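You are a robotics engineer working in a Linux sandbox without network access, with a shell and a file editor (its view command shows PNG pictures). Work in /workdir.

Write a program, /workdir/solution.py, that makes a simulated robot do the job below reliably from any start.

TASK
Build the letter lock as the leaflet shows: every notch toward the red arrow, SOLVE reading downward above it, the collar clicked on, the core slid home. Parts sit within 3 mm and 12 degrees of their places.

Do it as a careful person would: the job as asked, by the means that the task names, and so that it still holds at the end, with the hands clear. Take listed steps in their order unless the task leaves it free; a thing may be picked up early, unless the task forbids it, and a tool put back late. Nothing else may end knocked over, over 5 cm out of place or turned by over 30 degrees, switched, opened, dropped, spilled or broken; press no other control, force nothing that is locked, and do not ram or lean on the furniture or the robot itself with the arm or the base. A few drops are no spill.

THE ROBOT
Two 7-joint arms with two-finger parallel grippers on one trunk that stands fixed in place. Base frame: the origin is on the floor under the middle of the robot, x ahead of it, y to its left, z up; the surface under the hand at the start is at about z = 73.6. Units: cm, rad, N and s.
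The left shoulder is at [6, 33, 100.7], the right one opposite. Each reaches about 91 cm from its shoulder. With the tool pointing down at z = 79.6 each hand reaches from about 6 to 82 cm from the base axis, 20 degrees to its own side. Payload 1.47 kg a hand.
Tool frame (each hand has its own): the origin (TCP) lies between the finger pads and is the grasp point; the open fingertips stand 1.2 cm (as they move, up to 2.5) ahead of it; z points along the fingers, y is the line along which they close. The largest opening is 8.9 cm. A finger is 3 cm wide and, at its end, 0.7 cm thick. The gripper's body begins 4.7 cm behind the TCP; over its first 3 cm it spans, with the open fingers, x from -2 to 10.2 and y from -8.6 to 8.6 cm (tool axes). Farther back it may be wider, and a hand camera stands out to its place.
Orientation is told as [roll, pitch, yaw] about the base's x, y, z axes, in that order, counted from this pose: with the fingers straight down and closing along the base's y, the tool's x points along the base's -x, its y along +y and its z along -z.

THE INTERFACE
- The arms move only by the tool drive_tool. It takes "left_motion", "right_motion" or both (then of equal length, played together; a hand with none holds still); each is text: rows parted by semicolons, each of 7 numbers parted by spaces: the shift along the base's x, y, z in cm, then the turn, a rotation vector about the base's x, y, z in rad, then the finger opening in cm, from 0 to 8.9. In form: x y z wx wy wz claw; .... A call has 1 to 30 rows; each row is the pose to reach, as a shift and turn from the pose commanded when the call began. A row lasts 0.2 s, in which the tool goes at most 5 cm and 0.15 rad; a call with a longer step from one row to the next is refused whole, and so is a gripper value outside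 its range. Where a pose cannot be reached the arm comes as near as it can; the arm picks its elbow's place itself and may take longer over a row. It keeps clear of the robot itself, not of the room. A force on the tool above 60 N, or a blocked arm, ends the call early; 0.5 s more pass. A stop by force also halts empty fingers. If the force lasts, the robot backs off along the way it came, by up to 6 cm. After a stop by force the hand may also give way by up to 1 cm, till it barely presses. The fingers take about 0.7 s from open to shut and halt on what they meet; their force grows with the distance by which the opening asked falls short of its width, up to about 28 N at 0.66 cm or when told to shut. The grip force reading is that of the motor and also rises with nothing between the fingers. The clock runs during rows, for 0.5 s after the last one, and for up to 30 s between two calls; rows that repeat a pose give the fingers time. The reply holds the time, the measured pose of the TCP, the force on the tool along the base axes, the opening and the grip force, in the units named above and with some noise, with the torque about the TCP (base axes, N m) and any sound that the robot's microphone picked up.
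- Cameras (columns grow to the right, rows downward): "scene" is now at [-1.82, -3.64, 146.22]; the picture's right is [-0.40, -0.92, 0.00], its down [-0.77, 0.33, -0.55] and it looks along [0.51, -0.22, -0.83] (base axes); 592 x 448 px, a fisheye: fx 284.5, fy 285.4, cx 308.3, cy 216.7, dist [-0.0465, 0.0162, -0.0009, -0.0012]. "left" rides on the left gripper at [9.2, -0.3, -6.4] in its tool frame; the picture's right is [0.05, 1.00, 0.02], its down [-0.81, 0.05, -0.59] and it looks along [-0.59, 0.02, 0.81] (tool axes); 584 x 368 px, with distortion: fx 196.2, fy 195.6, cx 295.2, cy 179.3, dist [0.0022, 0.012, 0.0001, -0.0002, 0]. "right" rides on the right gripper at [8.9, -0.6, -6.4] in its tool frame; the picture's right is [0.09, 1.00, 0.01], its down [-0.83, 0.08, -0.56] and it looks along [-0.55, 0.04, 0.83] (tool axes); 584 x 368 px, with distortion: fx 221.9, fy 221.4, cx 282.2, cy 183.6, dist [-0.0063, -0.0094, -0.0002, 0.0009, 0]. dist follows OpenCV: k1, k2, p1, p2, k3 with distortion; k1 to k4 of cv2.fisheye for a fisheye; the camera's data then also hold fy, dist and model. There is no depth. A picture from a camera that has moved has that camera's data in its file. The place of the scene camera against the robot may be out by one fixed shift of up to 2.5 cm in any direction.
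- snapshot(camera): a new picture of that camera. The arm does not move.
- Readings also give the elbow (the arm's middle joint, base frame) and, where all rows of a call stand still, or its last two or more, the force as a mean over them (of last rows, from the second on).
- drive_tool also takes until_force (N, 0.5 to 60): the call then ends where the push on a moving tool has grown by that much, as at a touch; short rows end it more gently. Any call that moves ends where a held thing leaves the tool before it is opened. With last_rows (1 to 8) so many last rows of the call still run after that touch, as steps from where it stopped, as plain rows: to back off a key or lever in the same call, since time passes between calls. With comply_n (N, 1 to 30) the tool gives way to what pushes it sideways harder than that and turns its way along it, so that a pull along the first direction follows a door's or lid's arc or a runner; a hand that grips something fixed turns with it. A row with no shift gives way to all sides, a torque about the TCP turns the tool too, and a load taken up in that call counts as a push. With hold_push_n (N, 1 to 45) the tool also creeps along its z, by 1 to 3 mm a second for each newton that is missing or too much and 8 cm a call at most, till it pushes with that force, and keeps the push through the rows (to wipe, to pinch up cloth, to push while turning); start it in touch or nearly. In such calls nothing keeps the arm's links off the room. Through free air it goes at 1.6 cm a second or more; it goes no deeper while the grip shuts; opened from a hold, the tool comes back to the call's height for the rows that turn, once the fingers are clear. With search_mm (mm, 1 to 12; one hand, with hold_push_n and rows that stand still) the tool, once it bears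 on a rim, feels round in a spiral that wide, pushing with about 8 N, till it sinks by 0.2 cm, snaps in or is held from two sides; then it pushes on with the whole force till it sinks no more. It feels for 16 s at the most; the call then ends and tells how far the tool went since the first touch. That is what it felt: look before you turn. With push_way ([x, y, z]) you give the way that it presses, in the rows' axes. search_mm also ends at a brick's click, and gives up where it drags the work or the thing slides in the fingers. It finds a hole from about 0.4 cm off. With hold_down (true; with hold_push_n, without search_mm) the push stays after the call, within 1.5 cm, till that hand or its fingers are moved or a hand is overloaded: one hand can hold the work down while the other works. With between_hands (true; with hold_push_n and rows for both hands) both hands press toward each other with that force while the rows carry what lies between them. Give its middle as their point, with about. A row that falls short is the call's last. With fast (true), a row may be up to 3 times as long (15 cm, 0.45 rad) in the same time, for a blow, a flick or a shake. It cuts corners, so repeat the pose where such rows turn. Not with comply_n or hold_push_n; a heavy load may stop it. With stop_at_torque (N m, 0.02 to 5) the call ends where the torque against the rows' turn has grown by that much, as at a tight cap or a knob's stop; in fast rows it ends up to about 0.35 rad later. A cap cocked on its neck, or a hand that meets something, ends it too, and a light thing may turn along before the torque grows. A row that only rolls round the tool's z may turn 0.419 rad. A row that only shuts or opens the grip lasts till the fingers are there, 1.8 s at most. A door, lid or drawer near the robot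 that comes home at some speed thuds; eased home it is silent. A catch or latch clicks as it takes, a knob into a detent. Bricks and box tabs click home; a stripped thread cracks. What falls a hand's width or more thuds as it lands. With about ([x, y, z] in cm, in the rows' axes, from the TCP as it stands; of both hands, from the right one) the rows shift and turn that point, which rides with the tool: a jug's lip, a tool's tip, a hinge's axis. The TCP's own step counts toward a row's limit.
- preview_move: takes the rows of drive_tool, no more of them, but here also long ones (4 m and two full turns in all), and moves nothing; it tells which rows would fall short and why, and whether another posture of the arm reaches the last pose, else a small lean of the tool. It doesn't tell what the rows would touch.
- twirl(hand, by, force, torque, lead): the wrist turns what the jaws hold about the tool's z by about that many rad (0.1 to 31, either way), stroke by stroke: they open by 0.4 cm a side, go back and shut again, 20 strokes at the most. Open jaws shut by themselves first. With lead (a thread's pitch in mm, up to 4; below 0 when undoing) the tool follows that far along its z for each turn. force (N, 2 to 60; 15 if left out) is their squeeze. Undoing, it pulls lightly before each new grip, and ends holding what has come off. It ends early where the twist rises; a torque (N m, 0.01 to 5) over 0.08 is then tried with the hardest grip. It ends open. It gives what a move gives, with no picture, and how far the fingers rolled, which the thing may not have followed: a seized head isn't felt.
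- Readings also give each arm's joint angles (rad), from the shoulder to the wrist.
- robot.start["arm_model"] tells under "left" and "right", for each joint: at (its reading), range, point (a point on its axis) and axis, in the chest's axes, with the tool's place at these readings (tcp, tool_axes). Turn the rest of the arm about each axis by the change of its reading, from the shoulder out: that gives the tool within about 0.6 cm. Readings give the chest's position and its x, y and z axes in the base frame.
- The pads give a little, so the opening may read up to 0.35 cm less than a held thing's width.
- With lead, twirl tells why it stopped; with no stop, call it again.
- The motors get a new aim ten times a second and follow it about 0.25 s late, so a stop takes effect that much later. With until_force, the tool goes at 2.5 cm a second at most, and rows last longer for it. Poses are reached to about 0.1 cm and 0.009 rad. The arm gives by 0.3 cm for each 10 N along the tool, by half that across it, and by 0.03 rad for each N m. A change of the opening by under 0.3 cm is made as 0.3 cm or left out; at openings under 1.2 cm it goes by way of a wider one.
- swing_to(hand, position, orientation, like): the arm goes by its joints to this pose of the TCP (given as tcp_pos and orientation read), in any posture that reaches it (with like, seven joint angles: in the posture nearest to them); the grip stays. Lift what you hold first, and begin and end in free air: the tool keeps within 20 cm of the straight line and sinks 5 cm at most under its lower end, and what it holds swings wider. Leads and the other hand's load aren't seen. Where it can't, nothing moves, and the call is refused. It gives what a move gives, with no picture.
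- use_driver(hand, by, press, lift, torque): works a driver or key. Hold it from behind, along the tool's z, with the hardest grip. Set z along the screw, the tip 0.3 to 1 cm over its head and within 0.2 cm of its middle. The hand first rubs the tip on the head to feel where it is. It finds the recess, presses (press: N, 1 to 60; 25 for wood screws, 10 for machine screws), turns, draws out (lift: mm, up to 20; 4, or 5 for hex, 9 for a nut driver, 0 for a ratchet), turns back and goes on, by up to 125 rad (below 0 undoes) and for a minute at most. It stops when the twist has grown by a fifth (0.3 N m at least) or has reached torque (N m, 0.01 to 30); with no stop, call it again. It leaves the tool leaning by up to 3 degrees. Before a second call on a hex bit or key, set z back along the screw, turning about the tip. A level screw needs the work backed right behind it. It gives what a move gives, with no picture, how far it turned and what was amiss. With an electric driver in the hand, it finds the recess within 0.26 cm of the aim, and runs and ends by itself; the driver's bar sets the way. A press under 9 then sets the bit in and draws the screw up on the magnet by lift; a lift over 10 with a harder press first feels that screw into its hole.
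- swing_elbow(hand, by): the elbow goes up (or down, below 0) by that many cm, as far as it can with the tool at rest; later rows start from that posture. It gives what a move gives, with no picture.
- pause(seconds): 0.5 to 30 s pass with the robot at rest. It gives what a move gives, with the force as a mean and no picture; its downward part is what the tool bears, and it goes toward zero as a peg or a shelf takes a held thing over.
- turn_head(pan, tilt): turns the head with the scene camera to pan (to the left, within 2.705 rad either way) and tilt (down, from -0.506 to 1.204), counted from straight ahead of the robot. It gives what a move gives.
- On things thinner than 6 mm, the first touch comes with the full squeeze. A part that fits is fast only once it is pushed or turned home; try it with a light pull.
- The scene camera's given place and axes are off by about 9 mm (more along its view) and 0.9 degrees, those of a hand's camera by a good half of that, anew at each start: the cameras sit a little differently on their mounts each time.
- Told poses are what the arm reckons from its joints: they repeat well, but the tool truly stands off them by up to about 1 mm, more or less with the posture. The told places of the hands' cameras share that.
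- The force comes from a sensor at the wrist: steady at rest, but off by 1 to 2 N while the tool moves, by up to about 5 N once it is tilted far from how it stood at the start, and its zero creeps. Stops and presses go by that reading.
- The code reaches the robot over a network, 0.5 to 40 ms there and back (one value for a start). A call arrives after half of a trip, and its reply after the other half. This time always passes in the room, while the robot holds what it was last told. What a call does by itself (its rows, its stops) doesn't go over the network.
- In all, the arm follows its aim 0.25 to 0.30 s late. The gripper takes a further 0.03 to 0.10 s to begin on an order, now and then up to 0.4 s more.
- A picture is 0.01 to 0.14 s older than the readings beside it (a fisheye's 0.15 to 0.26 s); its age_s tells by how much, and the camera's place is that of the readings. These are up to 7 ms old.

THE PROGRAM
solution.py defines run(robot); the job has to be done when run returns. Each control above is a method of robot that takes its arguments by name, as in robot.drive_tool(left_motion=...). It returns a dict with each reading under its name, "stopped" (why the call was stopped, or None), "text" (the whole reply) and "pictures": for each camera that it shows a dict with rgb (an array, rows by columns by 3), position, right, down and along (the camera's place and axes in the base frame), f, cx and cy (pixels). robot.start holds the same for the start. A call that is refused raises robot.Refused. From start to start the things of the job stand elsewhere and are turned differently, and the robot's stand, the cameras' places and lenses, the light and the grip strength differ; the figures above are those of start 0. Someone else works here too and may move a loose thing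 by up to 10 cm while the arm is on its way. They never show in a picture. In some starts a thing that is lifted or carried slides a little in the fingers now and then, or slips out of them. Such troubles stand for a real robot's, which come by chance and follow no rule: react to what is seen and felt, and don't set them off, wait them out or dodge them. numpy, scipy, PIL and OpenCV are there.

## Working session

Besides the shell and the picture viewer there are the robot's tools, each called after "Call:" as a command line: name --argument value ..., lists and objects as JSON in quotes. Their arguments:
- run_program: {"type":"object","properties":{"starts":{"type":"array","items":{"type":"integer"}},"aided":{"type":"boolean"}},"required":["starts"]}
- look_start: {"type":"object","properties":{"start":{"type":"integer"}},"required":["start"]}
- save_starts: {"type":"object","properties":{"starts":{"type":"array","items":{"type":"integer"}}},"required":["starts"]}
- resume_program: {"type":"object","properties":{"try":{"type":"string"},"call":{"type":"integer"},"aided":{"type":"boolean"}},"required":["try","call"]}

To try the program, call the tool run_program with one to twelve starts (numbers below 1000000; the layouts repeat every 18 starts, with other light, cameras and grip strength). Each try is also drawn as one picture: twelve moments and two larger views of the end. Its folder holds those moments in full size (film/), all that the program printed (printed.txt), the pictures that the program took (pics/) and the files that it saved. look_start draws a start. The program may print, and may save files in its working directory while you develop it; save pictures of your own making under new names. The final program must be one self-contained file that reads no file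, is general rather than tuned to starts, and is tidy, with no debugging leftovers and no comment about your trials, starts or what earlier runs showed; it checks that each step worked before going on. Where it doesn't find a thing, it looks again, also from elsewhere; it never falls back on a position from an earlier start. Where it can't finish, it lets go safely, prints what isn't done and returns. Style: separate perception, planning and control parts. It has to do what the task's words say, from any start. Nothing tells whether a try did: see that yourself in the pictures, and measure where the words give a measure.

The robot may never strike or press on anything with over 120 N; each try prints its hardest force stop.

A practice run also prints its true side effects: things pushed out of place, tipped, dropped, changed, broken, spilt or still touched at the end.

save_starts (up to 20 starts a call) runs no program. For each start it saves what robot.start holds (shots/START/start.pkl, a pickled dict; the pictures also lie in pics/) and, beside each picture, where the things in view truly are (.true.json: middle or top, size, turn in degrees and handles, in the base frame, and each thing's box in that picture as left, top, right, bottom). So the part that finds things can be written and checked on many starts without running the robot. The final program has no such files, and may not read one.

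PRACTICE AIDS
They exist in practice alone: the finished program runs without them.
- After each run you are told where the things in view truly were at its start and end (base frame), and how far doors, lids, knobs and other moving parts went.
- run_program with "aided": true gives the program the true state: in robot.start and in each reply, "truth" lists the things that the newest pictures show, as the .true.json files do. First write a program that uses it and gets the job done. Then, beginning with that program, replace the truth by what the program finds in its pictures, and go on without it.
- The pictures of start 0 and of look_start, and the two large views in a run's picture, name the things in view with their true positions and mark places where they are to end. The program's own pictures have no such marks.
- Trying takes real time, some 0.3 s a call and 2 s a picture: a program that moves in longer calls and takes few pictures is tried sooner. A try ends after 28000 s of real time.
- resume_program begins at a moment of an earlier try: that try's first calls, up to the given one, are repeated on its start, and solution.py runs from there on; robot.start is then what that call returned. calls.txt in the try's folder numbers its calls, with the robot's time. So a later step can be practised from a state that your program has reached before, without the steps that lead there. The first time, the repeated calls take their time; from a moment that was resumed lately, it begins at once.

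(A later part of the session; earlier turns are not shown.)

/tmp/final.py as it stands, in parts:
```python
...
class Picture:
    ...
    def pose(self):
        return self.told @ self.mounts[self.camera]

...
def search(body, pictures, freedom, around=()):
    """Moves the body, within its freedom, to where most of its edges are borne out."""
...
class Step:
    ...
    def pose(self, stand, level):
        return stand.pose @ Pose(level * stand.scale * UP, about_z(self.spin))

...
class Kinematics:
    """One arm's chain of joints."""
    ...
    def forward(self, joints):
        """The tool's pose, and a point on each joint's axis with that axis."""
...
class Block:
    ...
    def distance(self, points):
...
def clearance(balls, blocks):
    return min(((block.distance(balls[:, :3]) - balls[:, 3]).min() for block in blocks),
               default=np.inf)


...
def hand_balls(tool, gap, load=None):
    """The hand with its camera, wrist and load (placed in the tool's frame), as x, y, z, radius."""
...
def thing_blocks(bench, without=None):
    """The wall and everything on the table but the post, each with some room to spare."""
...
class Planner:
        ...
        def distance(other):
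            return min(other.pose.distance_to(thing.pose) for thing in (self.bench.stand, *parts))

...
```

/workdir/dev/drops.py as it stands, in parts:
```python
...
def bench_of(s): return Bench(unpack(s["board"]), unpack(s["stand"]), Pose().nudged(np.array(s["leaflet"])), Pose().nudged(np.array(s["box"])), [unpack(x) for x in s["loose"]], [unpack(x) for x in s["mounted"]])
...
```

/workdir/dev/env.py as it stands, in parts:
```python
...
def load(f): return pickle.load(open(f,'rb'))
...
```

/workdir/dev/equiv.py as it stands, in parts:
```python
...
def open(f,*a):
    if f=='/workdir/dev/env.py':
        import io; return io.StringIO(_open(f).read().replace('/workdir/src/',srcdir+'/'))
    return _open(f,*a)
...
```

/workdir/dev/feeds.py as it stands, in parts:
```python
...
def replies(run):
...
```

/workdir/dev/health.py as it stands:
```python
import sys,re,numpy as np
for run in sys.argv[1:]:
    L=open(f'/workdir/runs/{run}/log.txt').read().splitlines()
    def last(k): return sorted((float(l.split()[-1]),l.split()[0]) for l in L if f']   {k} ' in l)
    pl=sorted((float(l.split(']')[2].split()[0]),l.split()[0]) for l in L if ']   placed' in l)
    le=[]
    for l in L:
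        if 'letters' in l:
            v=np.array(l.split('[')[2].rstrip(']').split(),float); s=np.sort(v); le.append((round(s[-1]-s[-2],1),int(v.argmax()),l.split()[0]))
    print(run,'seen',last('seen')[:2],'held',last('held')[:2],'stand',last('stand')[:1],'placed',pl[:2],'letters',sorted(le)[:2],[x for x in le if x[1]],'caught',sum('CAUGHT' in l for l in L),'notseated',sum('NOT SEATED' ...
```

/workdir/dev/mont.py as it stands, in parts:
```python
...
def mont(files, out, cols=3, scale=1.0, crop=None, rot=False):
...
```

Call:
run_program --starts '[217,264,254,278,249,212,207]' --aided true

```text
start 217: the program ran to its end; ended at 845 s after 567 calls; force stops 0; side effects: none; picture: runs/031_start217/film.png
truly, at the start (base frame, cm): lock stand middle [47.5, 6.6, 82.7], turned -94.0 degrees; spacer ring middle [61.9, 33.4, 76.0], turned -132.0 degrees; brass tumbler middle [35.7, 48.3, 74.8], turned 28.0 degrees; letter ring middle [33.4, -12.0, 76.1], turned -15.0 degrees; spacer ring middle [35.1, -1.4, 76.0], turned 143.0 degrees; brass tumbler middle [45.3, 23.6, 76.2], turned -156.0 degrees; letter ring middle [42.5, -30.5, 76.1], turned -84.0 degrees; spacer ring middle [33.0, 7.3, 76.0], turned -62.0 degrees; brass tumbler middle [32.3, 23.3, 76.2], turned -27.0 degrees; letter ring middle [49.0, -10.4, 76.1], turned 79.0 degrees; spacer ring middle [63.0, 5.5, 76.0], turned 18.0 degrees; brass tumbler middle [56.0, 43.9, 76.2], turned 20.0 degrees; letter ring middle [50.6, -24.9, 76.1], turned -11.0 degrees; spacer ring middle [36.6, 18.8, 76.0], turned -38.0 degrees; brass tumbler middle [44.8, 44.0, 76.2], turned -14.0 degrees; letter ring middle [58.0, -15.0, 76.1], turned -2.0 degrees
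truly, at the end (base frame, cm): lock stand middle [47.5, 6.6, 82.7], turned -94.0 degrees; spacer ring middle [47.5, 6.6, 85.0], turned -94.0 degrees; letter ring middle [47.5, 6.7, 80.2], turned -155.0 degrees; spacer ring middle [47.6, 6.6, 83.1], turned -94.0 degrees; letter ring middle [47.5, 6.7, 86.0], turned 87.0 degrees; spacer ring middle [47.5, 6.7, 79.2], turned -95.0 degrees; letter ring middle [47.5, 6.6, 82.1], turned -34.0 degrees; spacer ring middle [47.5, 6.6, 86.9], turned -94.0 degrees; letter ring middle [47.5, 6.7, 84.0], turned 145.0 degrees; spacer ring middle [47.5, 6.6, 81.2], turned -93.0 degrees; letter ring middle [47.4, 6.6, 87.9], turned 26.0 degrees; toothed core middle [47.4, 6.6, 85.2], turned -94.0 degrees; lock collar middle [47.5, 6.6, 89.2], turned -98.0 degrees
The lock is built.
real time 1176 s, cpu 83 s

start 264: the program ran to its end; ended at 910 s after 613 calls; force stops 0; side effects: none; picture: runs/031_start264/film.png
truly, at the start (base frame, cm): lock stand middle [41.1, -15.2, 81.8], turned -14.0 degrees; spacer ring middle [29.9, -52.4, 74.9], turned 108.0 degrees; brass tumbler middle [40.7, 7.4, 75.1], turned 124.0 degrees; letter ring middle [32.7, -35.8, 75.1], turned 132.0 degrees; spacer ring middle [64.4, -18.2, 74.9], turned 166.0 degrees; brass tumbler middle [42.9, 15.7, 75.1], turned -103.0 degrees; letter ring middle [38.8, -45.1, 75.1], turned 132.0 degrees; spacer ring middle [54.6, 20.7, 74.9], turned 101.0 degrees; brass tumbler middle [44.1, 25.1, 74.7], turned 132.0 degrees; letter ring middle [43.3, -35.8, 75.1], turned 40.0 degrees; spacer ring middle [51.6, -19.8, 74.9], turned 114.0 degrees; brass tumbler middle [52.4, -4.5, 75.1], turned 132.0 degrees; letter ring middle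 [50.0, -52.4, 75.1], turned -80.0 degrees; spacer ring middle [71.2, 13.3, 74.9], turned -149.0 degrees; brass tumbler middle [65.7, -2.4, 75.1], turned 99.0 degrees; letter ring middle [60.3, -40.7, 75.1], turned -58.0 degrees
truly, at the end (base frame, cm): lock stand middle [41.1, -15.2, 81.8], turned -14.0 degrees; spacer ring middle [41.1, -15.2, 80.2], turned -11.0 degrees; letter ring middle [41.2, -15.1, 87.1], turned 106.0 degrees; spacer ring middle [41.1, -15.2, 82.2], turned -15.0 degrees; letter ring middle [41.1, -15.1, 79.2], turned -74.0 degrees; spacer ring middle [41.1, -15.2, 84.2], turned -14.0 degrees; letter ring middle [41.2, -15.2, 81.2], turned 45.0 degrees; spacer ring middle [41.1, -15.1, 78.3], turned -10.0 degrees; letter ring middle [41.2, -15.1, 83.2], turned -134.0 degrees; spacer ring middle [41.1, -15.1, 86.1], turned -14.0 degrees; letter ring middle [41.2, -15.2, 85.1], turned 166.0 degrees; toothed core middle [41.1, -15.3, 84.4], turned -13.0 degrees; lock collar middle [41.1, -15.2, 88.4], turned -14.0 degrees
ring E: the letter ring is not between the fingers
The lock is built.
real time 1250 s, cpu 116 s

start 254: the program ran to its end; ended at 1012 s after 641 calls; force stops 0; side effects: none; picture: runs/031_start254/film.png
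truly, at the start (base frame, cm): lock stand middle [45.5, 1.4, 83.3], turned -5.0 degrees; spacer ring middle [45.6, 17.2, 76.7], turned 95.0 degrees; brass tumbler middle [43.7, 26.5, 76.9], turned 86.0 degrees; letter ring middle [38.7, -13.7, 76.9], turned 74.0 degrees; spacer ring middle [66.5, -0.5, 76.7], turned 21.0 degrees; brass tumbler middle [67.1, 29.0, 76.9], turned 180.0 degrees; letter ring middle [47.1, -36.9, 76.9], turned 101.0 degrees; spacer ring middle [46.1, -11.4, 76.7], turned -23.0 degrees; brass tumbler middle [50.7, 39.2, 76.9], turned 67.0 degrees; letter ring middle [51.3, -29.2, 76.9], turned -164.0 degrees; spacer ring middle [73.1, 20.7, 76.7], turned -13.0 degrees; brass tumbler middle [60.6, 41.9, 75.6], turned -90.0 degrees; letter ring middle [65.3, -20.4, 76.9], turned -50.0 degrees; spacer ring middle [35.6, -29.6, 76.7], turned 165.0 degrees; brass tumbler middle [59.8, 20.3, 76.9], turned 148.0 degrees; letter ring middle [64.9, -28.7, 76.9], turned 45.0 degrees
truly, at the end (base frame, cm): lock stand middle [45.5, 1.4, 83.3], turned -5.0 degrees; spacer ring middle [45.5, 1.3, 79.9], turned -8.0 degrees; letter ring middle [45.6, 1.4, 80.9], turned -65.0 degrees; spacer ring middle [45.5, 1.3, 87.5], turned -5.0 degrees; brass tumbler middle [45.5, 1.4, 88.5], turned -5.0 degrees; letter ring middle [45.5, 1.3, 84.7], turned -125.0 degrees; spacer ring middle [45.5, 1.4, 81.8], turned -8.0 degrees; letter ring middle [45.5, 1.3, 82.8], turned 54.0 degrees; spacer ring middle [45.5, 1.4, 85.6], turned -4.0 degrees; letter ring middle [45.5, 1.4, 88.4], turned 115.0 degrees; spacer ring middle [45.5, 1.4, 83.7], turned -5.0 degrees; letter ring middle [45.5, 1.4, 86.5], turned 176.0 degrees; toothed core middle [45.5, 1.2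, 85.8], turned -7.0 degrees; lock collar middle [45.5, 1.4, 89.7], turned -5.0 degrees
spacer 5: the stand is no longer where it was
The lock is built.
real time 1394 s, cpu 100 s

start 278: the program ran to its end; ended at 1085 s after 692 calls; force stops 0; side effects: none; picture: runs/031_start278/film.png
truly, at the start (base frame, cm): lock stand middle [63.0, -9.5, 81.9], turned 56.0 degrees; spacer ring middle [52.6, 12.9, 75.0], turned -172.0 degrees; brass tumbler middle [72.0, 19.5, 74.9], turned -93.0 degrees; letter ring middle [80.1, -34.5, 75.2], turned -80.0 degrees; spacer ring middle [47.0, 24.9, 75.0], turned 65.0 degrees; brass tumbler middle [39.9, 12.2, 75.2], turned -4.0 degrees; letter ring middle [71.9, -45.7, 75.2], turned -14.0 degrees; spacer ring middle [64.4, 3.8, 75.0], turned 47.0 degrees; brass tumbler middle [73.3, 0.4, 75.2], turned 75.0 degrees; letter ring middle [58.2, -25.9, 75.2], turned 115.0 degrees; spacer ring middle [56.6, 21.9, 75.0], turned -45.0 degrees; brass tumbler middle [55.4, 28.8, 75.2], turned 4.0 degrees; letter ring middle [67.5, -36.1, 75.2], turned -6.0 degrees; spacer ring middle [52.4, -20.0, 75.0], turned -100.0 degrees; brass tumbler middle [41.1, 28.0, 74.7], turned 105.0 degrees; letter ring middle [79.8, -22.4, 75.2], turned -148.0 degrees
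truly, at the end (base frame, cm): lock stand middle [63.0, -9.5, 81.9], turned 56.0 degrees; brass tumbler middle [63.1, -9.4, 87.3], turned 57.0 degrees; letter ring middle [63.1, -9.4, 87.3], turned 177.0 degrees; spacer ring middle [63.1, -9.4, 84.3], turned 56.0 degrees; letter ring middle [63.1, -9.4, 83.3], turned -65.0 degrees; spacer ring middle [63.1, -9.4, 82.4], turned 57.0 degrees; letter ring middle [63.1, -9.4, 81.4], turned 117.0 degrees; spacer ring middle [63.1, -9.4, 86.3], turned 56.0 degrees; letter ring middle [63.0, -9.4, 79.4], turned -2.0 degrees; spacer ring middle [63.1, -9.5, 80.4], turned 57.0 degrees; letter ring middle [63.1, -9.4, 85.3], turned -124.0 degrees; toothed core middle [63.1, -9.6, 84.5], turned 60.0 degrees; lock collar middle [63.0, -9.5, 88.6], turned 56.0 degrees
tumbler 5: the tumbler is not between the fingers
tumbler 5: the tumbler is not between the fingers
The lock is built.
real time 1543 s, cpu 114 s

start 249: the program ran to its end; ended at 888 s after 589 calls; force stops 0; side effects: none; picture: runs/031_start249/film.png
truly, at the start (base frame, cm): lock stand middle [45.4, -9.3, 83.0], turned -54.0 degrees; spacer ring middle [60.0, -5.5, 76.4], turned 63.0 degrees; brass tumbler middle [30.8, 10.7, 76.6], turned 17.0 degrees; letter ring middle [45.0, -25.7, 76.6], turned 64.0 degrees; spacer ring middle [36.3, 22.7, 76.4], turned -144.0 degrees; brass tumbler middle [43.9, 16.3, 76.6], turned -29.0 degrees; letter ring middle [49.7, -38.5, 76.6], turned 55.0 degrees; spacer ring middle [67.2, -11.2, 76.4], turned -74.0 degrees; brass tumbler middle [54.6, 15.6, 76.6], turned -93.0 degrees; letter ring middle [69.8, -28.1, 76.6], turned 120.0 degrees; spacer ring middle [64.3, 20.4, 75.1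], turned 12.0 degrees; brass tumbler middle [55.6, 26.4, 76.6], turned -13.0 degrees; letter ring middle [64.1, -33.6, 76.6], turned 74.0 degrees; spacer ring middle [49.3, 8.1, 76.4], turned -30.0 degrees; brass tumbler middle [45.4, 26.5, 76.6], turned -163.0 degrees; letter ring middle [62.2, -24.7, 76.6], turned -89.0 degrees
truly, at the end (base frame, cm): lock stand middle [45.4, -9.3, 83.0], turned -54.0 degrees; spacer ring middle [45.4, -9.3, 83.4], turned -53.0 degrees; letter ring middle [45.4, -9.3, 82.5], turned 6.0 degrees; spacer ring middle [45.4, -9.3, 81.5], turned -53.0 degrees; letter ring middle [45.4, -9.3, 80.6], turned -112.0 degrees; spacer ring middle [45.4, -9.3, 87.2], turned -54.0 degrees; letter ring middle [45.4, -9.3, 88.1], turned 67.0 degrees; spacer ring middle [45.3, -9.3, 85.3], turned -53.0 degrees; letter ring middle [45.5, -9.3, 86.2], turned 126.0 degrees; spacer ring middle [45.4, -9.3, 79.6], turned -54.0 degrees; brass tumbler middle [45.4, -9.3, 88.1], turned -53.0 degrees; letter ring middle [45.5, -9.3, 84.4], turned -174.0 degrees; toothed core middle [45.3, -9.4, 85.5], turned -56.0 degrees; lock collar middle [45.4, -9.3, 89.4], turned -53.0 degrees; orange t-shirt middle [59.4, 48.2, 79.6], its own corners (two of the hem, then the upper outer ends) [[54.2, 44.4, 75.3], [58.6, 49.3, 75.3], [69.4, 49.8, 75.2], [63.4, 43.3, 75.2]], the middle of its top edge [63.2, 47.7, 80.8], 15% lying open; t-shirt box middle [60.1, 49.0, 77.8], turned -166.0 degrees
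The lock is built.
real time 1288 s, cpu 83 s

start 212: the program ran to its end; ended at 862 s after 561 calls; force stops 0; side effects: none; picture: runs/031_start212/film.png
truly, at the start (base frame, cm): lock stand middle [43.3, -3.3, 83.5], turned -84.0 degrees; spacer ring middle [56.4, 12.8, 76.6], turned 17.0 degrees; brass tumbler middle [46.4, 26.0, 76.8], turned 80.0 degrees; letter ring middle [37.4, -21.4, 76.8], turned 171.0 degrees; spacer ring middle [32.9, -44.0, 76.6], turned 30.0 degrees; brass tumbler middle [51.7, 22.9, 76.8], turned -5.0 degrees; letter ring middle [37.2, -30.4, 76.8], turned -150.0 degrees; spacer ring middle [43.7, 15.6, 76.6], turned 103.0 degrees; brass tumbler middle [44.9, 7.4, 76.8], turned 163.0 degrees; letter ring middle [53.4, -22.3, 76.8], turned 95.0 degrees; spacer ring middle [66.8, 28.5, 76.6], turned -159.0 degrees; brass tumbler middle [60.6, 36.3, 76.1], turned 65.0 degrees; letter ring middle [62.1, -29.2, 76.8], turned 164.0 degrees; spacer ring middle [76.4, 15.0, 76.4], turned -103.0 degrees; brass tumbler middle [72.9, 8.7, 76.8], turned -60.0 degrees; letter ring middle [50.6, -43.7, 76.8], turned 158.0 degrees
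truly, at the end (base frame, cm): lock stand middle [43.3, -3.3, 83.5], turned -84.0 degrees; spacer ring middle [43.3, -3.4, 80.0], turned -83.0 degrees; letter ring middle [43.3, -3.3, 80.9], turned -145.0 degrees; spacer ring middle [43.3, -3.3, 83.9], turned -85.0 degrees; letter ring middle [43.2, -3.3, 82.9], turned -24.0 degrees; spacer ring middle [43.3, -3.3, 81.9], turned -82.0 degrees; letter ring middle [43.4, -3.4, 86.8], turned 95.0 degrees; spacer ring middle [43.3, -3.4, 85.9], turned -85.0 degrees; letter ring middle [43.4, -3.3, 88.8], turned 36.0 degrees; spacer ring middle [43.3, -3.4, 87.8], turned -85.0 degrees; brass tumbler middle [43.4, -3.3, 88.8], turned -84.0 degrees; letter ring middle [43.4, -3.3, 84.9], turned 155.0 degrees; toothed core middle [43.2, -3.4, 86.1], turned -84.0 degrees; lock collar middle [43.3, -3.3, 90.1], turned -85.0 degrees
The lock is built.
real time 1207 s, cpu 84 s

start 207: the program ran to its end; ended at 875 s after 585 calls; force stops 0; side effects: none; picture: runs/031_start207/film.png
truly, at the start (base frame, cm): lock stand middle [38.8, -1.3, 83.6], turned 72.0 degrees; spacer ring middle [36.9, 10.1, 76.7], turned -48.0 degrees; brass tumbler middle [35.9, 20.0, 76.9], turned 139.0 degrees; letter ring middle [30.3, -23.3, 76.9], turned -93.0 degrees; spacer ring middle [35.2, -40.3, 76.7], turned 139.0 degrees; brass tumbler middle [57.1, 27.9, 76.9], turned -106.0 degrees; letter ring middle [42.6, -31.7, 76.9], turned 8.0 degrees; spacer ring middle [35.4, 29.3, 76.7], turned -42.0 degrees; brass tumbler middle [50.4, 37.5, 76.9], turned 138.0 degrees; letter ring middle [43.0, -24.7, 76.9], turned 63.0 degrees; spacer ring middle [69.2, 25.4, 76.4], turned -149.0 degrees; brass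 tumbler middle [62.4, 15.9, 76.9], turned -77.0 degrees; letter ring middle [55.9, -31.4, 76.9], turned -110.0 degrees; spacer ring middle [52.5, 12.7, 76.7], turned -4.0 degrees; brass tumbler middle [54.0, 21.9, 76.9], turned 150.0 degrees; letter ring middle [55.0, -21.9, 76.9], turned -38.0 degrees
truly, at the end (base frame, cm): lock stand middle [38.8, -1.3, 83.6], turned 73.0 degrees; letter ring middle [38.8, -1.3, 81.1], turned 12.0 degrees; letter ring middle [38.9, -1.2, 88.9], turned -168.0 degrees; letter ring middle [38.9, -1.2, 83.0], turned 132.0 degrees; spacer ring middle [38.9, -1.3, 88.0], turned 73.0 degrees; brass tumbler middle [38.8, -1.2, 88.9], turned 72.0 degrees; letter ring middle [38.9, -1.2, 85.0], turned -46.0 degrees; letter ring middle [38.9, -1.2, 87.0], turned -107.0 degrees; toothed core middle [38.9, -1.4, 86.2], turned 76.0 degrees; lock collar middle [38.8, -1.3, 90.3], turned 74.0 degrees
spacer 1: the right hand did not arrive (stopped (right hand): the arm was blocked; the commanded pose is now the measured one)
The lock is built.
real time 1303 s, cpu 70 s
```

```bash
cd /workdir; python3 dev/health.py $(ls runs | grep ^031) | sed 's/np.float64//g' | cut -c1-700; grep -B8 -A10 TROUBLE runs/031_start254/log.txt | cut -c1-170; grep -B3 -A3 blocked runs/031_start207/replies.txt | cut -c1-900
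```

```text
031_start207 seen [(0.418, '[542]'), (0.51, '[489]')] held [(0.378, '[575]'), (0.381, '[565]')] stand [(0.31, '[130]')] placed [(0.498, '[584]'), (0.499, '[75]')] letters [((0.7), 0, '[373]'), ((1.7), 0, '[286]')] [] caught 4 notseated 0 refused 0 ['[2] TROUBLE spacer 1 the right hand did not arrive (stopped (right hand): the arm was blocked; the commanded pose is now the measured one)', '[535] SOUND snap']
031_start212 seen [(0.468, '[537]'), (0.543, '[412]')] held [(0.427, '[325]'), (0.449, '[424]')] stand [(0.369, '[480]')] placed [(0.43, '[369]'), (0.46, '[434]')] letters [((1.1), 0, '[283]'), ((2.3), 0, '[469]')] [((2.4), 5, '[376]')] caught 0 notseated 0 refused 0 ['[528] SOUND snap']
031_start217 seen [(0.449, '[543]'), (0.507, '[446]')] held [(0.357, '[239]'), (0.359, '[236]')] stand [(0.344, '[216]')] placed [(0.475, '[348]'), (0.48, '[566]')] letters [((0.0), 0, '[388]'), ((0.7), 1, '[284]')] [((0.7), 1, '[284]'), ((1.8), 2, '[290]'), ((1.0), 2, '[476]')] caught 1 notseated 0 refused 0 ['[535] SOUND snap']
031_start249 seen [(0.322, '[525]'), (0.531, '[79]')] held [(0.43, '[572]'), (0.432, '[543]')] stand [(0.368, '[478]')] placed [(0.462, '[160]'), (0.481, '[248]')] letters [((1.2), 4, '[458]'), ((1.8), 0, '[284]')] [((1.2), 4, '[458]')] caught 2 notseated 0 refused 1 ['[517] SOUND snap']
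031_start254 seen [(0.526, '[79]'), (0.569, '[579]')] held [(0.424, '[503]'), (0.435, '[631]')] stand [(0.297, '[433]')] placed [(0.5, '[541]'), (0.505, '[162]')] letters [((1.4), 2, '[379]'), ((2.0), 0, '[548]')] [((2.0), 4, '[286]'), ((1.4), 2, '[379]')] caught 1 notseated 0 refused 0 ['[433] TROUBLE spacer 5 the stand is no longer where it was', '[605] SOUND snap']
031_start264 seen [(0.477, '[589]'), (0.55, '[288]')] held [(0.359, '[598]'), (0.368, '[601]')] stand [(0.354, '[486]')] placed [(0.459, '[310]'), (0.473, '[612]')] letters [((0.7), 3, '[344]'), ((1.0), 1, '[525]')] [((6.1), 5, '[107]'), ((7.2), 5, '[166]'), ((0.7), 3, '[344]'), ((1.0), 1, '[525]')] caught 0 notseated 0 refused 0 ['[117] TROUBLE ring E the letter ring is not between the fingers', '[582] SOUND snap']
031_start278 seen [(0.44, '[649]'), (0.529, '[615]')] held [(0.352, '[661]'), (0.354, '[682]')] stand [(0.392, '[576]')] placed [(0.393, '[691]'), (0.441, '[70]')] letters [((0.0), 0, '[372]'), ((0.1), 0, '[586]')] [((1.3), 4, '[277]')] caught 4 notseated 0 refused 0 ['[457] TROUBLE tumbler 5 the tumbler is not between the fingers', '[512] TROUBLE tumbler 5 the tumbler is not between the fingers', '[642] SOUND snap']
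[415]   seen [-0.015  0.02   0.017 -0.    -0.001 -0.001] 0.704
[418]   gap 0.025 force [ 0.7 -0.7  0.2] grip 21.900
[424]   held [ 0.006  0.086  0.006  0.003 -0.001 -0.003] 0.711
[424]   stand [45.463  1.256] [-0.061 -0.09 ] -0.004 0.435
[427]   held [-0.01  -0.033  0.01   0.001  0.001 -0.009] 0.686
[427]   stand [45.492  1.371] [0.029 0.115] 0.007 0.419
[431]  fed [ 0.061 -0.007  0.053] m 3.077 s 0.000 [0. 0.] 0.000 [-0.8  0.3  5.8]
[433]   stand [45.512  1.363] [ 0.02  -0.008] 0.006 0.297
[433] TROUBLE spacer 5 the stand is no longer where it was
[477]   stand [45.444  1.318] [-0.048 -0.053] -0.019 0.424
[477]   red [0.142 0.126 0.443 0.28  0.363] False
[477] survey 4 of 5 [45.444  1.318 76.383] 0.944
[477]  lay down [45.657 17.178 76.383]  [-2.601  0.54  -0.001]
[481]   held [-0.046  0.023  0.02  -0.001  0.     0.014] 0.671
[485] spacer 5 left spacer [45.657 17.178 76.383] tilt 0.000 grip [-1.571 -0.   ] 1.300
[491]   seen [ 0.145 -0.081  0.031 -0.    -0.001 -0.01 ] 0.737
[494]   gap 0.025 force [ 0.  -0.2  0.2] grip 22.100
[500]   held [ 0.059  0.018  0.037 -0.001  0.     0.005] 0.480
[500]   stand [45.435  1.244] [-0.009 -0.074] 0.006 0.484
[1] swing_to {'hand': 'left', 'position': [31.0, 35.0, 106.0], 'orientation': [0.0, 0.0, -1.2], 'like': [-0.0800306383924312, -0.7924903780097204, 4.9071706941527255e-05, 2.42426226633872, -2.1421703666167384e-05, 1.5098623109443934, 1.8613599680116912]} t=4 :: time_s: 5.6 | left_tcp_pos: [30.95, 34.99, 105.95] | left_orientation: [0.002, -0.002, -1.201] | left_wrist_force: [0.2, -0.2, 0.1] | left_wrist_torque: [0.03, 0.03, -0.01] | left_finger_gap: 8.88 | left_gripper_force: 0.0 | left_joint angles: [-0.087, -0.796, 0.005, 2.426, 0.003, 1.51, 1.857] | left_elbow: [-11.2, 31.49, 125.0] | right_tcp_pos: [48.32, -28.48, 101.59] | right_orientation: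 [0.0, 0.002, -0.004] | right_wrist_force: [0.1, 0.0, 0.1] | right_wrist_torque: [0.0, 0.02, 0.0] | right_finger_gap: 8.88 | right_gripper_force: 0.0 | right_joint angles: [1.573, -0.642, -1.166, 2.051, -0.59, 1.41, -2.539] | right_elbow: [10.9, 
[2] swing_to {'hand': 'right', 'position': [31.0, -35.0, 106.0], 'orientation': [0.0, 0.0, 1.2], 'like': [-0.0799200357722933, -0.7929916993692179, -0.00021000837846944987, 2.424139041145748, -0.00014844732059121117, 1.5100689187483414, 1.861795390065348]} t=6 :: time_s: 8.3 | left_tcp_pos: [30.97, 34.99, 105.95] | left_orientation: [0.0, -0.002, -1.203] | left_wrist_force: [0.2, -0.4, 0.2] | left_wrist_torque: [0.05, 0.04, 0.0] | left_finger_gap: 8.88 | left_gripper_force: 0.0 | left_joint angles: [-0.087, -0.796, 0.005, 2.426, 0.003, 1.51, 1.855] | left_elbow: [-11.2, 31.49, 125.0] | right_tcp_pos: [42.41, -32.54, 106.02] | right_orientation: [0.035, 0.087, -1.539] | right_wrist_force: [0.0, 0.0, 0.0] | right_wrist_torque: [0.0, -0.01, 0.0] | right_finger_gap: 8.88 | right_gripper_force: 0.0 | right_joint angles: [1.061, -0.689, -0.805, 2.169, -0.41, 1.435, -1.187] | right_elbow: [1.6,
[3] swing_to {'hand': 'left', 'position': [31.0, 35.0, 106.0], 'orientation': [0.0, 0.0, -1.2], 'like': [-0.0800306383924312, -0.7924903780097204, 4.9071706941527255e-05, 2.42426226633872, -2.1421703666167384e-05, 1.5098623109443934, 1.8613599680116912]} t=6 :: time_s: 9.1 | left_tcp_pos: [30.96, 35.01, 105.95] | left_orientation: [0.0, -0.001, -1.201] | left_wrist_force: [0.3, -0.2, 0.1] | left_wrist_torque: [0.03, 0.04, -0.01] | left_finger_gap: 8.88 | left_gripper_force: 0.0 | left_joint angles: [-0.087, -0.796, 0.005, 2.426, 0.003, 1.51, 1.855] | left_elbow: [-11.2, 31.49, 125.0] | right_tcp_pos: [42.4, -32.54, 106.03] | right_orientation: [0.035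, 0.087, -1.534] | right_wrist_force: [0.1, -0.2, -0.1] | right_wrist_torque: [0.03, 0.02, 0.0] | right_finger_gap: 8.88 | right_gripper_force: 0.2 | right_joint angles: [1.063, -0.689, -0.806, 2.168, -0.41, 1.436, -1.19] | right_elbow: [1.62
[4] swing_to {'hand': 'right', 'position': [31.0, -35.0, 106.0], 'orientation': [0.0, 0.0, 1.2], 'like': [-0.0799200357722933, -0.7929916993692179, -0.00021000837846944987, 2.424139041145748, -0.00014844732059121117, 1.5100689187483414, 1.861795390065348]} t=9 :: time_s: 13.2 | left_tcp_pos: [31.04, 35.0, 105.97] | left_orientation: [0.0, -0.001, -1.201] | left_wrist_force: [0.1, -0.3, 0.2] | left_wrist_torque: [0.04, 0.01, -0.01] | left_finger_gap: 8.88 | left_gripper_force: 0.0 | left_joint angles: [-0.087, -0.792, 0.005, 2.424, 0.003, 1.508, 1.855] | left_elbow: [-11.1, 31.5, 124.99] | right_tcp_pos: [30.99, -35.01, 105.94] | right_orientation: [0.006, 0.0, 1.199] | right_wrist_force: [0.1, 0.1, -0.1] | right_wrist_torque: [0.0, 0.01, 0.01] | right_finger_gap: 8.88 | right_gripper_force: 0.1 | right_joint angles: [-0.082, -0.789, 0.0, 2.423, 0.002, 1.513, 1.861] | right_elbow: [-11.01
[5] pause {'seconds': 0.5} t=10 :: time_s: 14.2 | left_tcp_pos: [31.04, 35.0, 105.97] | left_orientation: [0.0, -0.001, -1.201] | left_wrist_force: [-0.1, -0.2, 0.2] | left_mean force: [0.04, -0.19, 0.17] | left_wrist_torque: [0.03, 0.0, -0.01] | left_finger_gap: 8.88 | left_gripper_force: 0.0 | left_joint angles: [-0.087, -0.792, 0.005, 2.424, 0.003, 1.508, 1.855] | left_elbow: [-11.1, 31.5, 124.99] | right_tcp_pos: [31.0, -35.01, 105.96] | right_orientation: [0.006, -0.002, 1.202] | right_wrist_force: [0.2, 0.0, -0.1] | right_mean force: [0.15, 0.01, -0.01] | right_wrist_torque: [0.01, 0.03, 0.0] | right_finger_gap: 8.88 | right_gripper_force: 0.0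 | right_joint angles: [-0.08, -0.789, -0.002, 2.423, 0.002, 1.513, 1.859] | right_elbow: [-11.01, -31.63, 125.11] | chest position: [0.0, -0.01, 100.71] | chest axes: [[1.0, 0.0, 0.0], [0.0, 1.0, 0.0], [0.0, 0.0, 1.0]] | head pan, tilt: [0.14
```

```bash
cd /workdir && grep -B7 -A6 TROUBLE runs/031_start278/log.txt | cut -c1-170
```

```text
[430]   seen [-0.03   0.009  0.067 -0.009 -0.017  0.01 ] 0.580
[433]   gap 0.058 force [ 0.  -0.9  0.2] grip 27.300
[435]  lay down [44.461  8.713 74.697]  [ 2.616 -0.453 -0.002]
[440]   held [-0.042 -0.012  0.007  0.01   0.016 -0.001] 0.619
[444] tumbler 5 right tumbler [44.461  8.713 74.697] tilt 0.000 grip [-0.524 -0.   ] 1.300
[451]   seen [ 0.049  0.035  0.01  -0.    -0.001 -0.004] 0.630
[454]   gap 0.058 force [-0.6  0.3  0.2] grip 27.400
[457] TROUBLE tumbler 5 the tumbler is not between the fingers
[501]   stand [62.993 -9.403] [0.126 0.025] -0.008 0.505
[501]   red [0.474 0.681 0.469 0.315 0.261] False
[501] survey 4 of 4 [62.993 -9.403 74.697] 0.986
[501] tumbler 5 right tumbler [44.664  8.784 74.719] tilt 0.000 grip [ 2.618 -0.   ] 1.300
[506]   seen [ 0.014 -0.02   0.007  0.     0.    -0.004] 0.676
[509]   gap 0.058 force [-0.7  0.5  0. ] grip 27.400
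[512] TROUBLE tumbler 5 the tumbler is not between the fingers
[553]   stand [62.987 -9.424] [-0.005 -0.021] 0.005 0.540
[553]   red [0.7   0.41  0.246 0.099] False
[553] survey 4 of 4 [62.987 -9.424 74.697] 0.986
[553] tumbler 5 right tumbler [44.709  8.683 74.694] tilt 0.001 grip [-1.571 -0.   ] 1.300
[558]   seen [ 0.021  0.037  0.027  0.    -0.001  0.006] 0.645
[561]   gap 0.058 force [-0.8  0.6  0. ] grip 27.900
```

```bash
cd /workdir && head -n 2 runs/031_start207/replies.txt | grep -o -E "right_elbow[^|]*|stopped.*"; ls runs/031_start207 runs/031_start207/film; python3 - <<'EOF'
import sys; sys.argv=['x']
exec(open('/workdir/dev/drops.py').read())
st=load('shots/207/start.pkl'); b=bench_of(ast.literal_eval(open('runs/031_start207/states.txt').readline())[2])
print(b.board.pose.p,b.board.pose.yaw,b.scale)
K=Kinematics(st,'right'); q0=np.array(st['right_joint angles']); q1=np.array([-0.08,-0.793,0,2.424,0,1.51,1.862])
wall=thing_blocks(b)[0]
for q in np.linspace(q0,q1,11):
    P=K.forward(q)[1]; print(q,P[3],wall.distance(P[3:4]))
for s in (9,207,225,243,261):
    x=load(f'shots/{s}/start.pkl'); print(s,x['right_joint angles'],x['right_elbow'],x['left_elbow'])
EOF
grep -l blocked runs/*/replies.txt
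```

```text
right_elbow: [10.9, -48.9, 125.41] 
right_elbow: [1.6, -48.6, 125.59] 
stopped (right hand): the arm was blocked; the commanded pose is now the measured one
runs/031_start207:
calls.txt
film
film.png
log.txt
pics
printed.txt
replies.txt
shots.pkl
solution.py
states.txt

runs/031_start207/film:
00_0s.png
01_20s.png
02_58s.png
03_117s.png
04_150s.png
05_212s.png
06_269s.png
07_373s.png
08_462s.png
09_574s.png
10_796s.png
11_875s.png
[47.659 -3.502 76.361] -0.13669592826184868 0.982966963218102
[ 1.573 -0.642 -1.166  2.051 -0.59   1.41  -2.539] [ 10.871 -48.888 125.418] [10.358]
[ 1.408 -0.657 -1.049  2.088 -0.531  1.42  -2.099] [  7.933 -49.365 125.51 ] [9.484]
[ 1.242 -0.672 -0.933  2.126 -0.472  1.43  -1.659] [  4.906 -49.324 125.587] [9.113]
[ 1.077 -0.687 -0.816  2.163 -0.413  1.44  -1.219] [  1.886 -48.744 125.644] [9.276]
[ 0.912 -0.702 -0.7    2.2   -0.354  1.45  -0.779] [ -1.032 -47.622 125.674] [9.991]
[ 0.746 -0.718 -0.583  2.237 -0.295  1.46  -0.339] [ -3.746 -45.971 125.673] [11.255]
[ 0.581 -0.733 -0.466  2.275 -0.236  1.47   0.102] [ -6.16  -43.828 125.634] [13.05]
[ 0.416 -0.748 -0.35   2.312 -0.177  1.48   0.542] [ -8.181 -41.243 125.553] [15.335]
[ 0.251 -0.763 -0.233  2.349 -0.118  1.49   0.982] [ -9.726 -38.289 125.426] [18.051]
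[ 0.085 -0.778 -0.117  2.387 -0.059  1.5    1.422] [-10.727 -35.053 125.248] [21.121]
[-0.08  -0.793  0.     2.424  0.     1.51   1.862] [-11.129 -31.635 125.016] [24.452]
9 [1.133, -0.51, -0.63, 2.093, -0.293, 1.477, -2.548] [4.31, -43.89, 128.3] [8.19, 32.11, 130.39]
207 [1.573, -0.642, -1.166, 2.051, -0.59, 1.41, -2.539] [10.9, -48.9, 125.41] [4.01, 37.78, 130.01]
225 [1.065, -0.569, -0.41, 2.133, -0.216, 1.541, -2.421] [2.09, -44.3, 128.0] [2.7, 37.21, 130.0]
243 [1.063, -0.536, -0.826, 2.229, -0.398, 1.316, -2.723] [3.59, -45.32, 127.72] [4.8, 35.91, 130.27]
261 [1.11, -0.627, -0.613, 2.115, -0.344, 1.56, -2.545] [2.6, -46.6, 127.02] [4.7, 35.3, 130.31]
runs/031_start207/replies.txt
```

View /workdir/runs/031_start207/film.png

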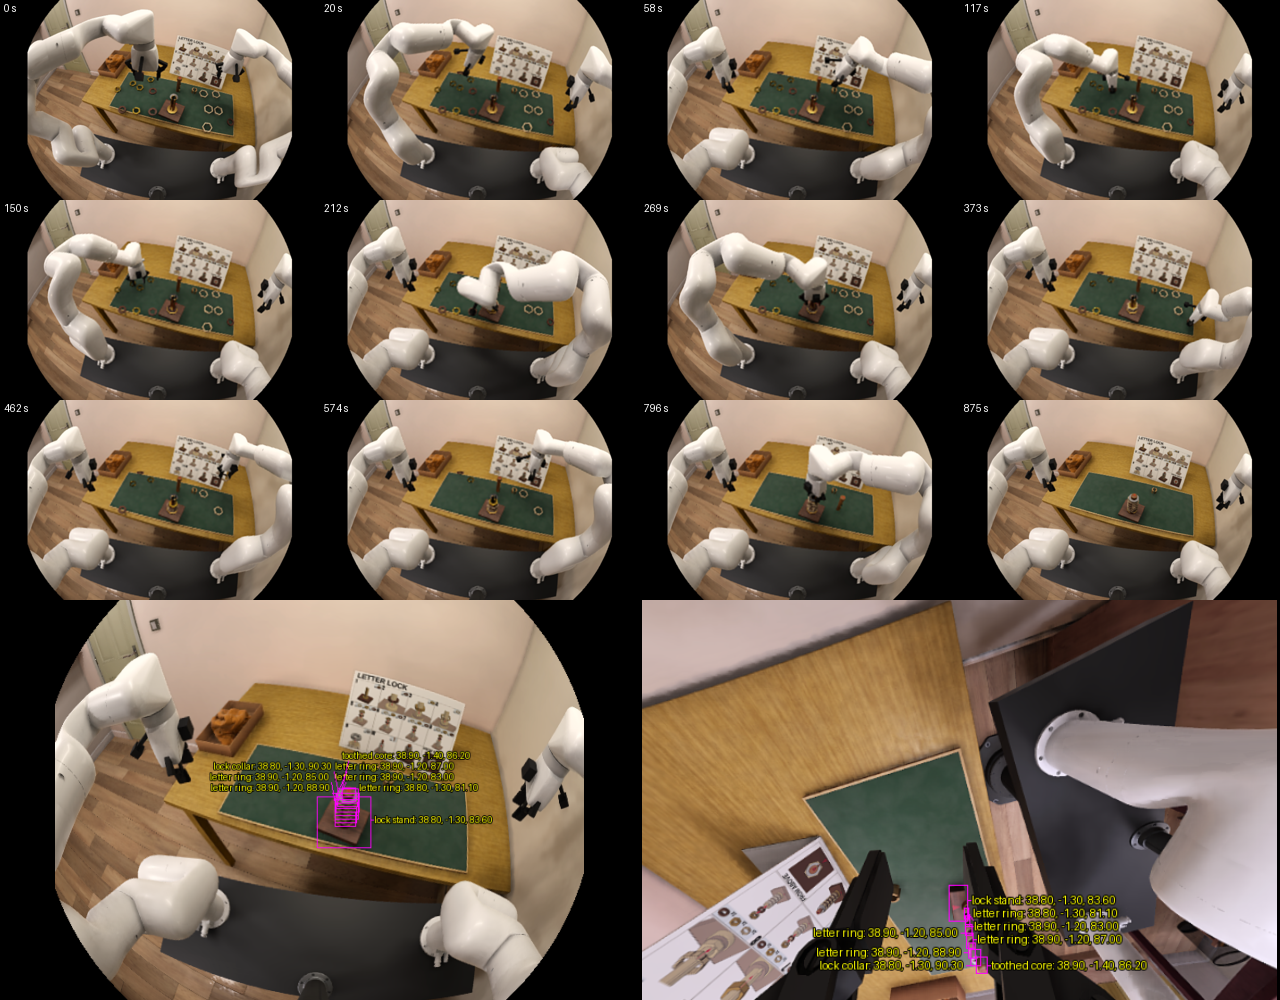

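```bash
cd /workdir && cat > dev/wall.py <<'EOF'
import sys,re; runs=sys.argv[1:]; sys.argv=['x']
exec(open('/workdir/dev/drops.py').read())
for run in runs:
    if not os.path.exists(f'runs/{run}/states.txt'): continue
    s=int(run.split('start')[1]); st=load(f'shots/{s if os.path.exists(f"shots/{s}") else s%18}/start.pkl'); b=bench_of(ast.literal_eval(open(f'runs/{run}/states.txt').readline())[2])
    K=Kinematics(st,'right'); wall=thing_blocks(b)[0]
    Q=[np.array(ast.literal_eval(re.search(r'right_joint angles: (\[.*?\])',l)[1])) for l in open(f'runs/{run}/replies.txt') if 'right_joint angles' in l]
    D=[]
    for a,c in zip(Q,Q[1:]):
        d=[]
        for q in np.linspace(a,c,int(np.abs(a-c).sum()/0.4)+2):
            T,P,_=K.forward(q); d.append([*wall.distance(P[[1,3,5]]),clearance(hand_balls(T,8),[wall])])
        D.append(np.min(d,axis=0))
    D=np.array(D); print(run,s%18,'first swing',D[0].round(1),'later',D[4:].min(0).round(1))
EOF
python3 dev/wall.py $(ls runs | grep -E '^0(24|25|30|31)'); python3 - <<'EOF'
import pickle
st=pickle.load(open('/workdir/shots/207/start.pkl','rb')); print(st['arm_model']['right'])
EOF
```

```text
024_start109 1 first swing [21.8 11.8 19.8  7.7] later [21.8 20.3 16.1  7. ]
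024_start113 5 first swing [52.8 33.8 46.5 34.2] later [52.8 40.7 19.   9. ]
024_start115 7 first swing [49.7 54.9 35.  22. ] later [49.7 39.  17.4  7.1]
024_start116 8 first swing [53.4 36.1 46.8 34.2] later [53.4 39.2 19.1  9.2]
024_start117 9 first swing [25.4 11.4 26.5 15.2] later [25.4 23.5 18.5  4.8]
024_start120 12 first swing [38.6 16.9 36.5 29.3] later [38.6 34.4 21.8  5.8]
024_start121 13 first swing [20.6 20.3 17.3  4.8] later [20.6 20.  16.8  4.1]
024_start122 14 first swing [25.3 23.3 27.4 16.5] later [25.3 23.4 18.4  4.3]
024_start123 15 first swing [46.6 35.9 41.1 28. ] later [46.6 37.2 21.4 10.7]
024_start125 17 first swing [31.  22.7 29.9 18.1] later [31.  21.7 15.8  5.4]
025_start126 0 first swing [34.3 31.8 36.4 26.2] later [34.3 31.6 18.1  4.9]
025_start128 2 first swing [19.3 14.3 20.9  9.9] later [19.3 15.6 15.   3.5]
025_start129 3 first swing [29.6 24.6 28.3 16.5] later [29.6 26.7 16.8  6.3]
025_start133 7 first swing [49.6 31.1 36.2 29.8] later [49.6 37.9 17.2  7.1]
025_start136 10 first swing [26.7 20.4 24.4 12.2] later [26.7 23.4 14.5  5.6]
025_start140 14 first swing [25.2 23.3 27.3 16.4] later [25.2 21.3 12.8  4.1]
030_start126 0 first swing [34.1 31.7 36.3 26.1] later [34.1 26.6 13.8  4.8]
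030_start209 11 first swing [26.5 24.4 21.7  8.9] later [26.5 22.4 11.5  3.2]
030_start232 16 first swing [19.   5.7 19.8  8.6] later [19.  13.2 14.3  5.8]
030_start245 11 first swing [26.3 24.  21.5  8.6] later [26.3 23.4 15.6  6.2]
030_start252 0 first swing [34.4 18.5 36.9 26.3] later [34.4 26.6 14.   3.5]
030_start275 5 first swing [52.8 34.1 42.6 33.3] later [52.8 41.  19.4  9. ]
031_start207 9 first swing [25.4  9.1 24.6 23.6] later [25.4 23.6 20.   6.7]
031_start212 14 first swing [25.3  3.8 25.6 16.5] later [25.3 21.5 18.7  4.6]
031_start217 1 first swing [21.9 11.8 20.1  8.2] later [21.9 20.8 17.3  6.3]
031_start249 15 first swing [46.6 26.5 29.7 26. ] later [46.6 37.3 20.8 10.8]
031_start254 2 first swing [19.3 11.1 21.  10. ] later [19.3 15.9 15.   2.6]
031_start264 12 first swing [38.6 18.2 39.5 29.4] later [38.6 29.8 15.   4.6]
031_start278 8 first swing [53.3 38.8 39.8 32.6] later [53.3 38.9 18.9  9.2]
{'at': [1.57219, -0.64176, -1.16658, 2.05006, -0.59027, 1.4104, -2.53893], 'range': [[-3.05433, 3.05433], [-2.02458, 2.05949], [-3.05433, 3.05433], [-0.05236, 3.15905], [-3.05433, 3.05433], [-1.65806, 3.10669], [-3.05433, 3.05433]], 'point': [[6.0, -33.0, 0.0], [6.0, -33.0, 0.0], [6.02, -50.54, 23.47], [10.85, -48.88, 24.71], [42.05, -32.79, 25.56], [42.05, -32.79, 25.56], [48.31, -28.5, 15.85]], 'axis': [[0.0, 0.0, 1.0], [-1.0, -0.0014, 0.0], [0.0008, -0.5985, 0.8011], [-0.3944, 0.736, 0.5503], [0.815, 0.5568, -0.1605], [-0.5639, 0.8258, 0.0011], [-0.0014, 0.0004, -1.0]], 'slides': [False, False, False, False, False, False, False], 'tcp': [48.29, -28.49, 0.87], 'tool_axes': [[-1.0, 0.0035, 0.0014], [0.0035, 1.0, 0.0004], [-0.0014, 0.0004, -1.0]]}
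```

```bash
cd /workdir && python3 - <<'EOF'
import sys; sys.argv=['x']
exec(open('/workdir/dev/drops.py').read())
ims=[]
for s in (207,212):
    for c in ('scene','right'):
        ims.append(cv2.resize(cv2.imread(f'shots/{s}/pics/000_{c}.png'),None,fx=1.5,fy=1.5))
mont(ims,'/tmp/a.png',2)
x=load('shots/212/start.pkl'); print(x['right_joint angles'],x['right_elbow'])
EOF
head -n 5 runs/031_start207/calls.txt | cut -c1-400
```

```text
[1.281, -0.948, -0.627, 2.112, -0.515, 1.84, -2.409] [2.9, -54.29, 121.2]
1 5.6 s swing_to
2 8.3 s swing_to
3 9.1 s swing_to
4 13.2 s swing_to
5 14.2 s pause
```

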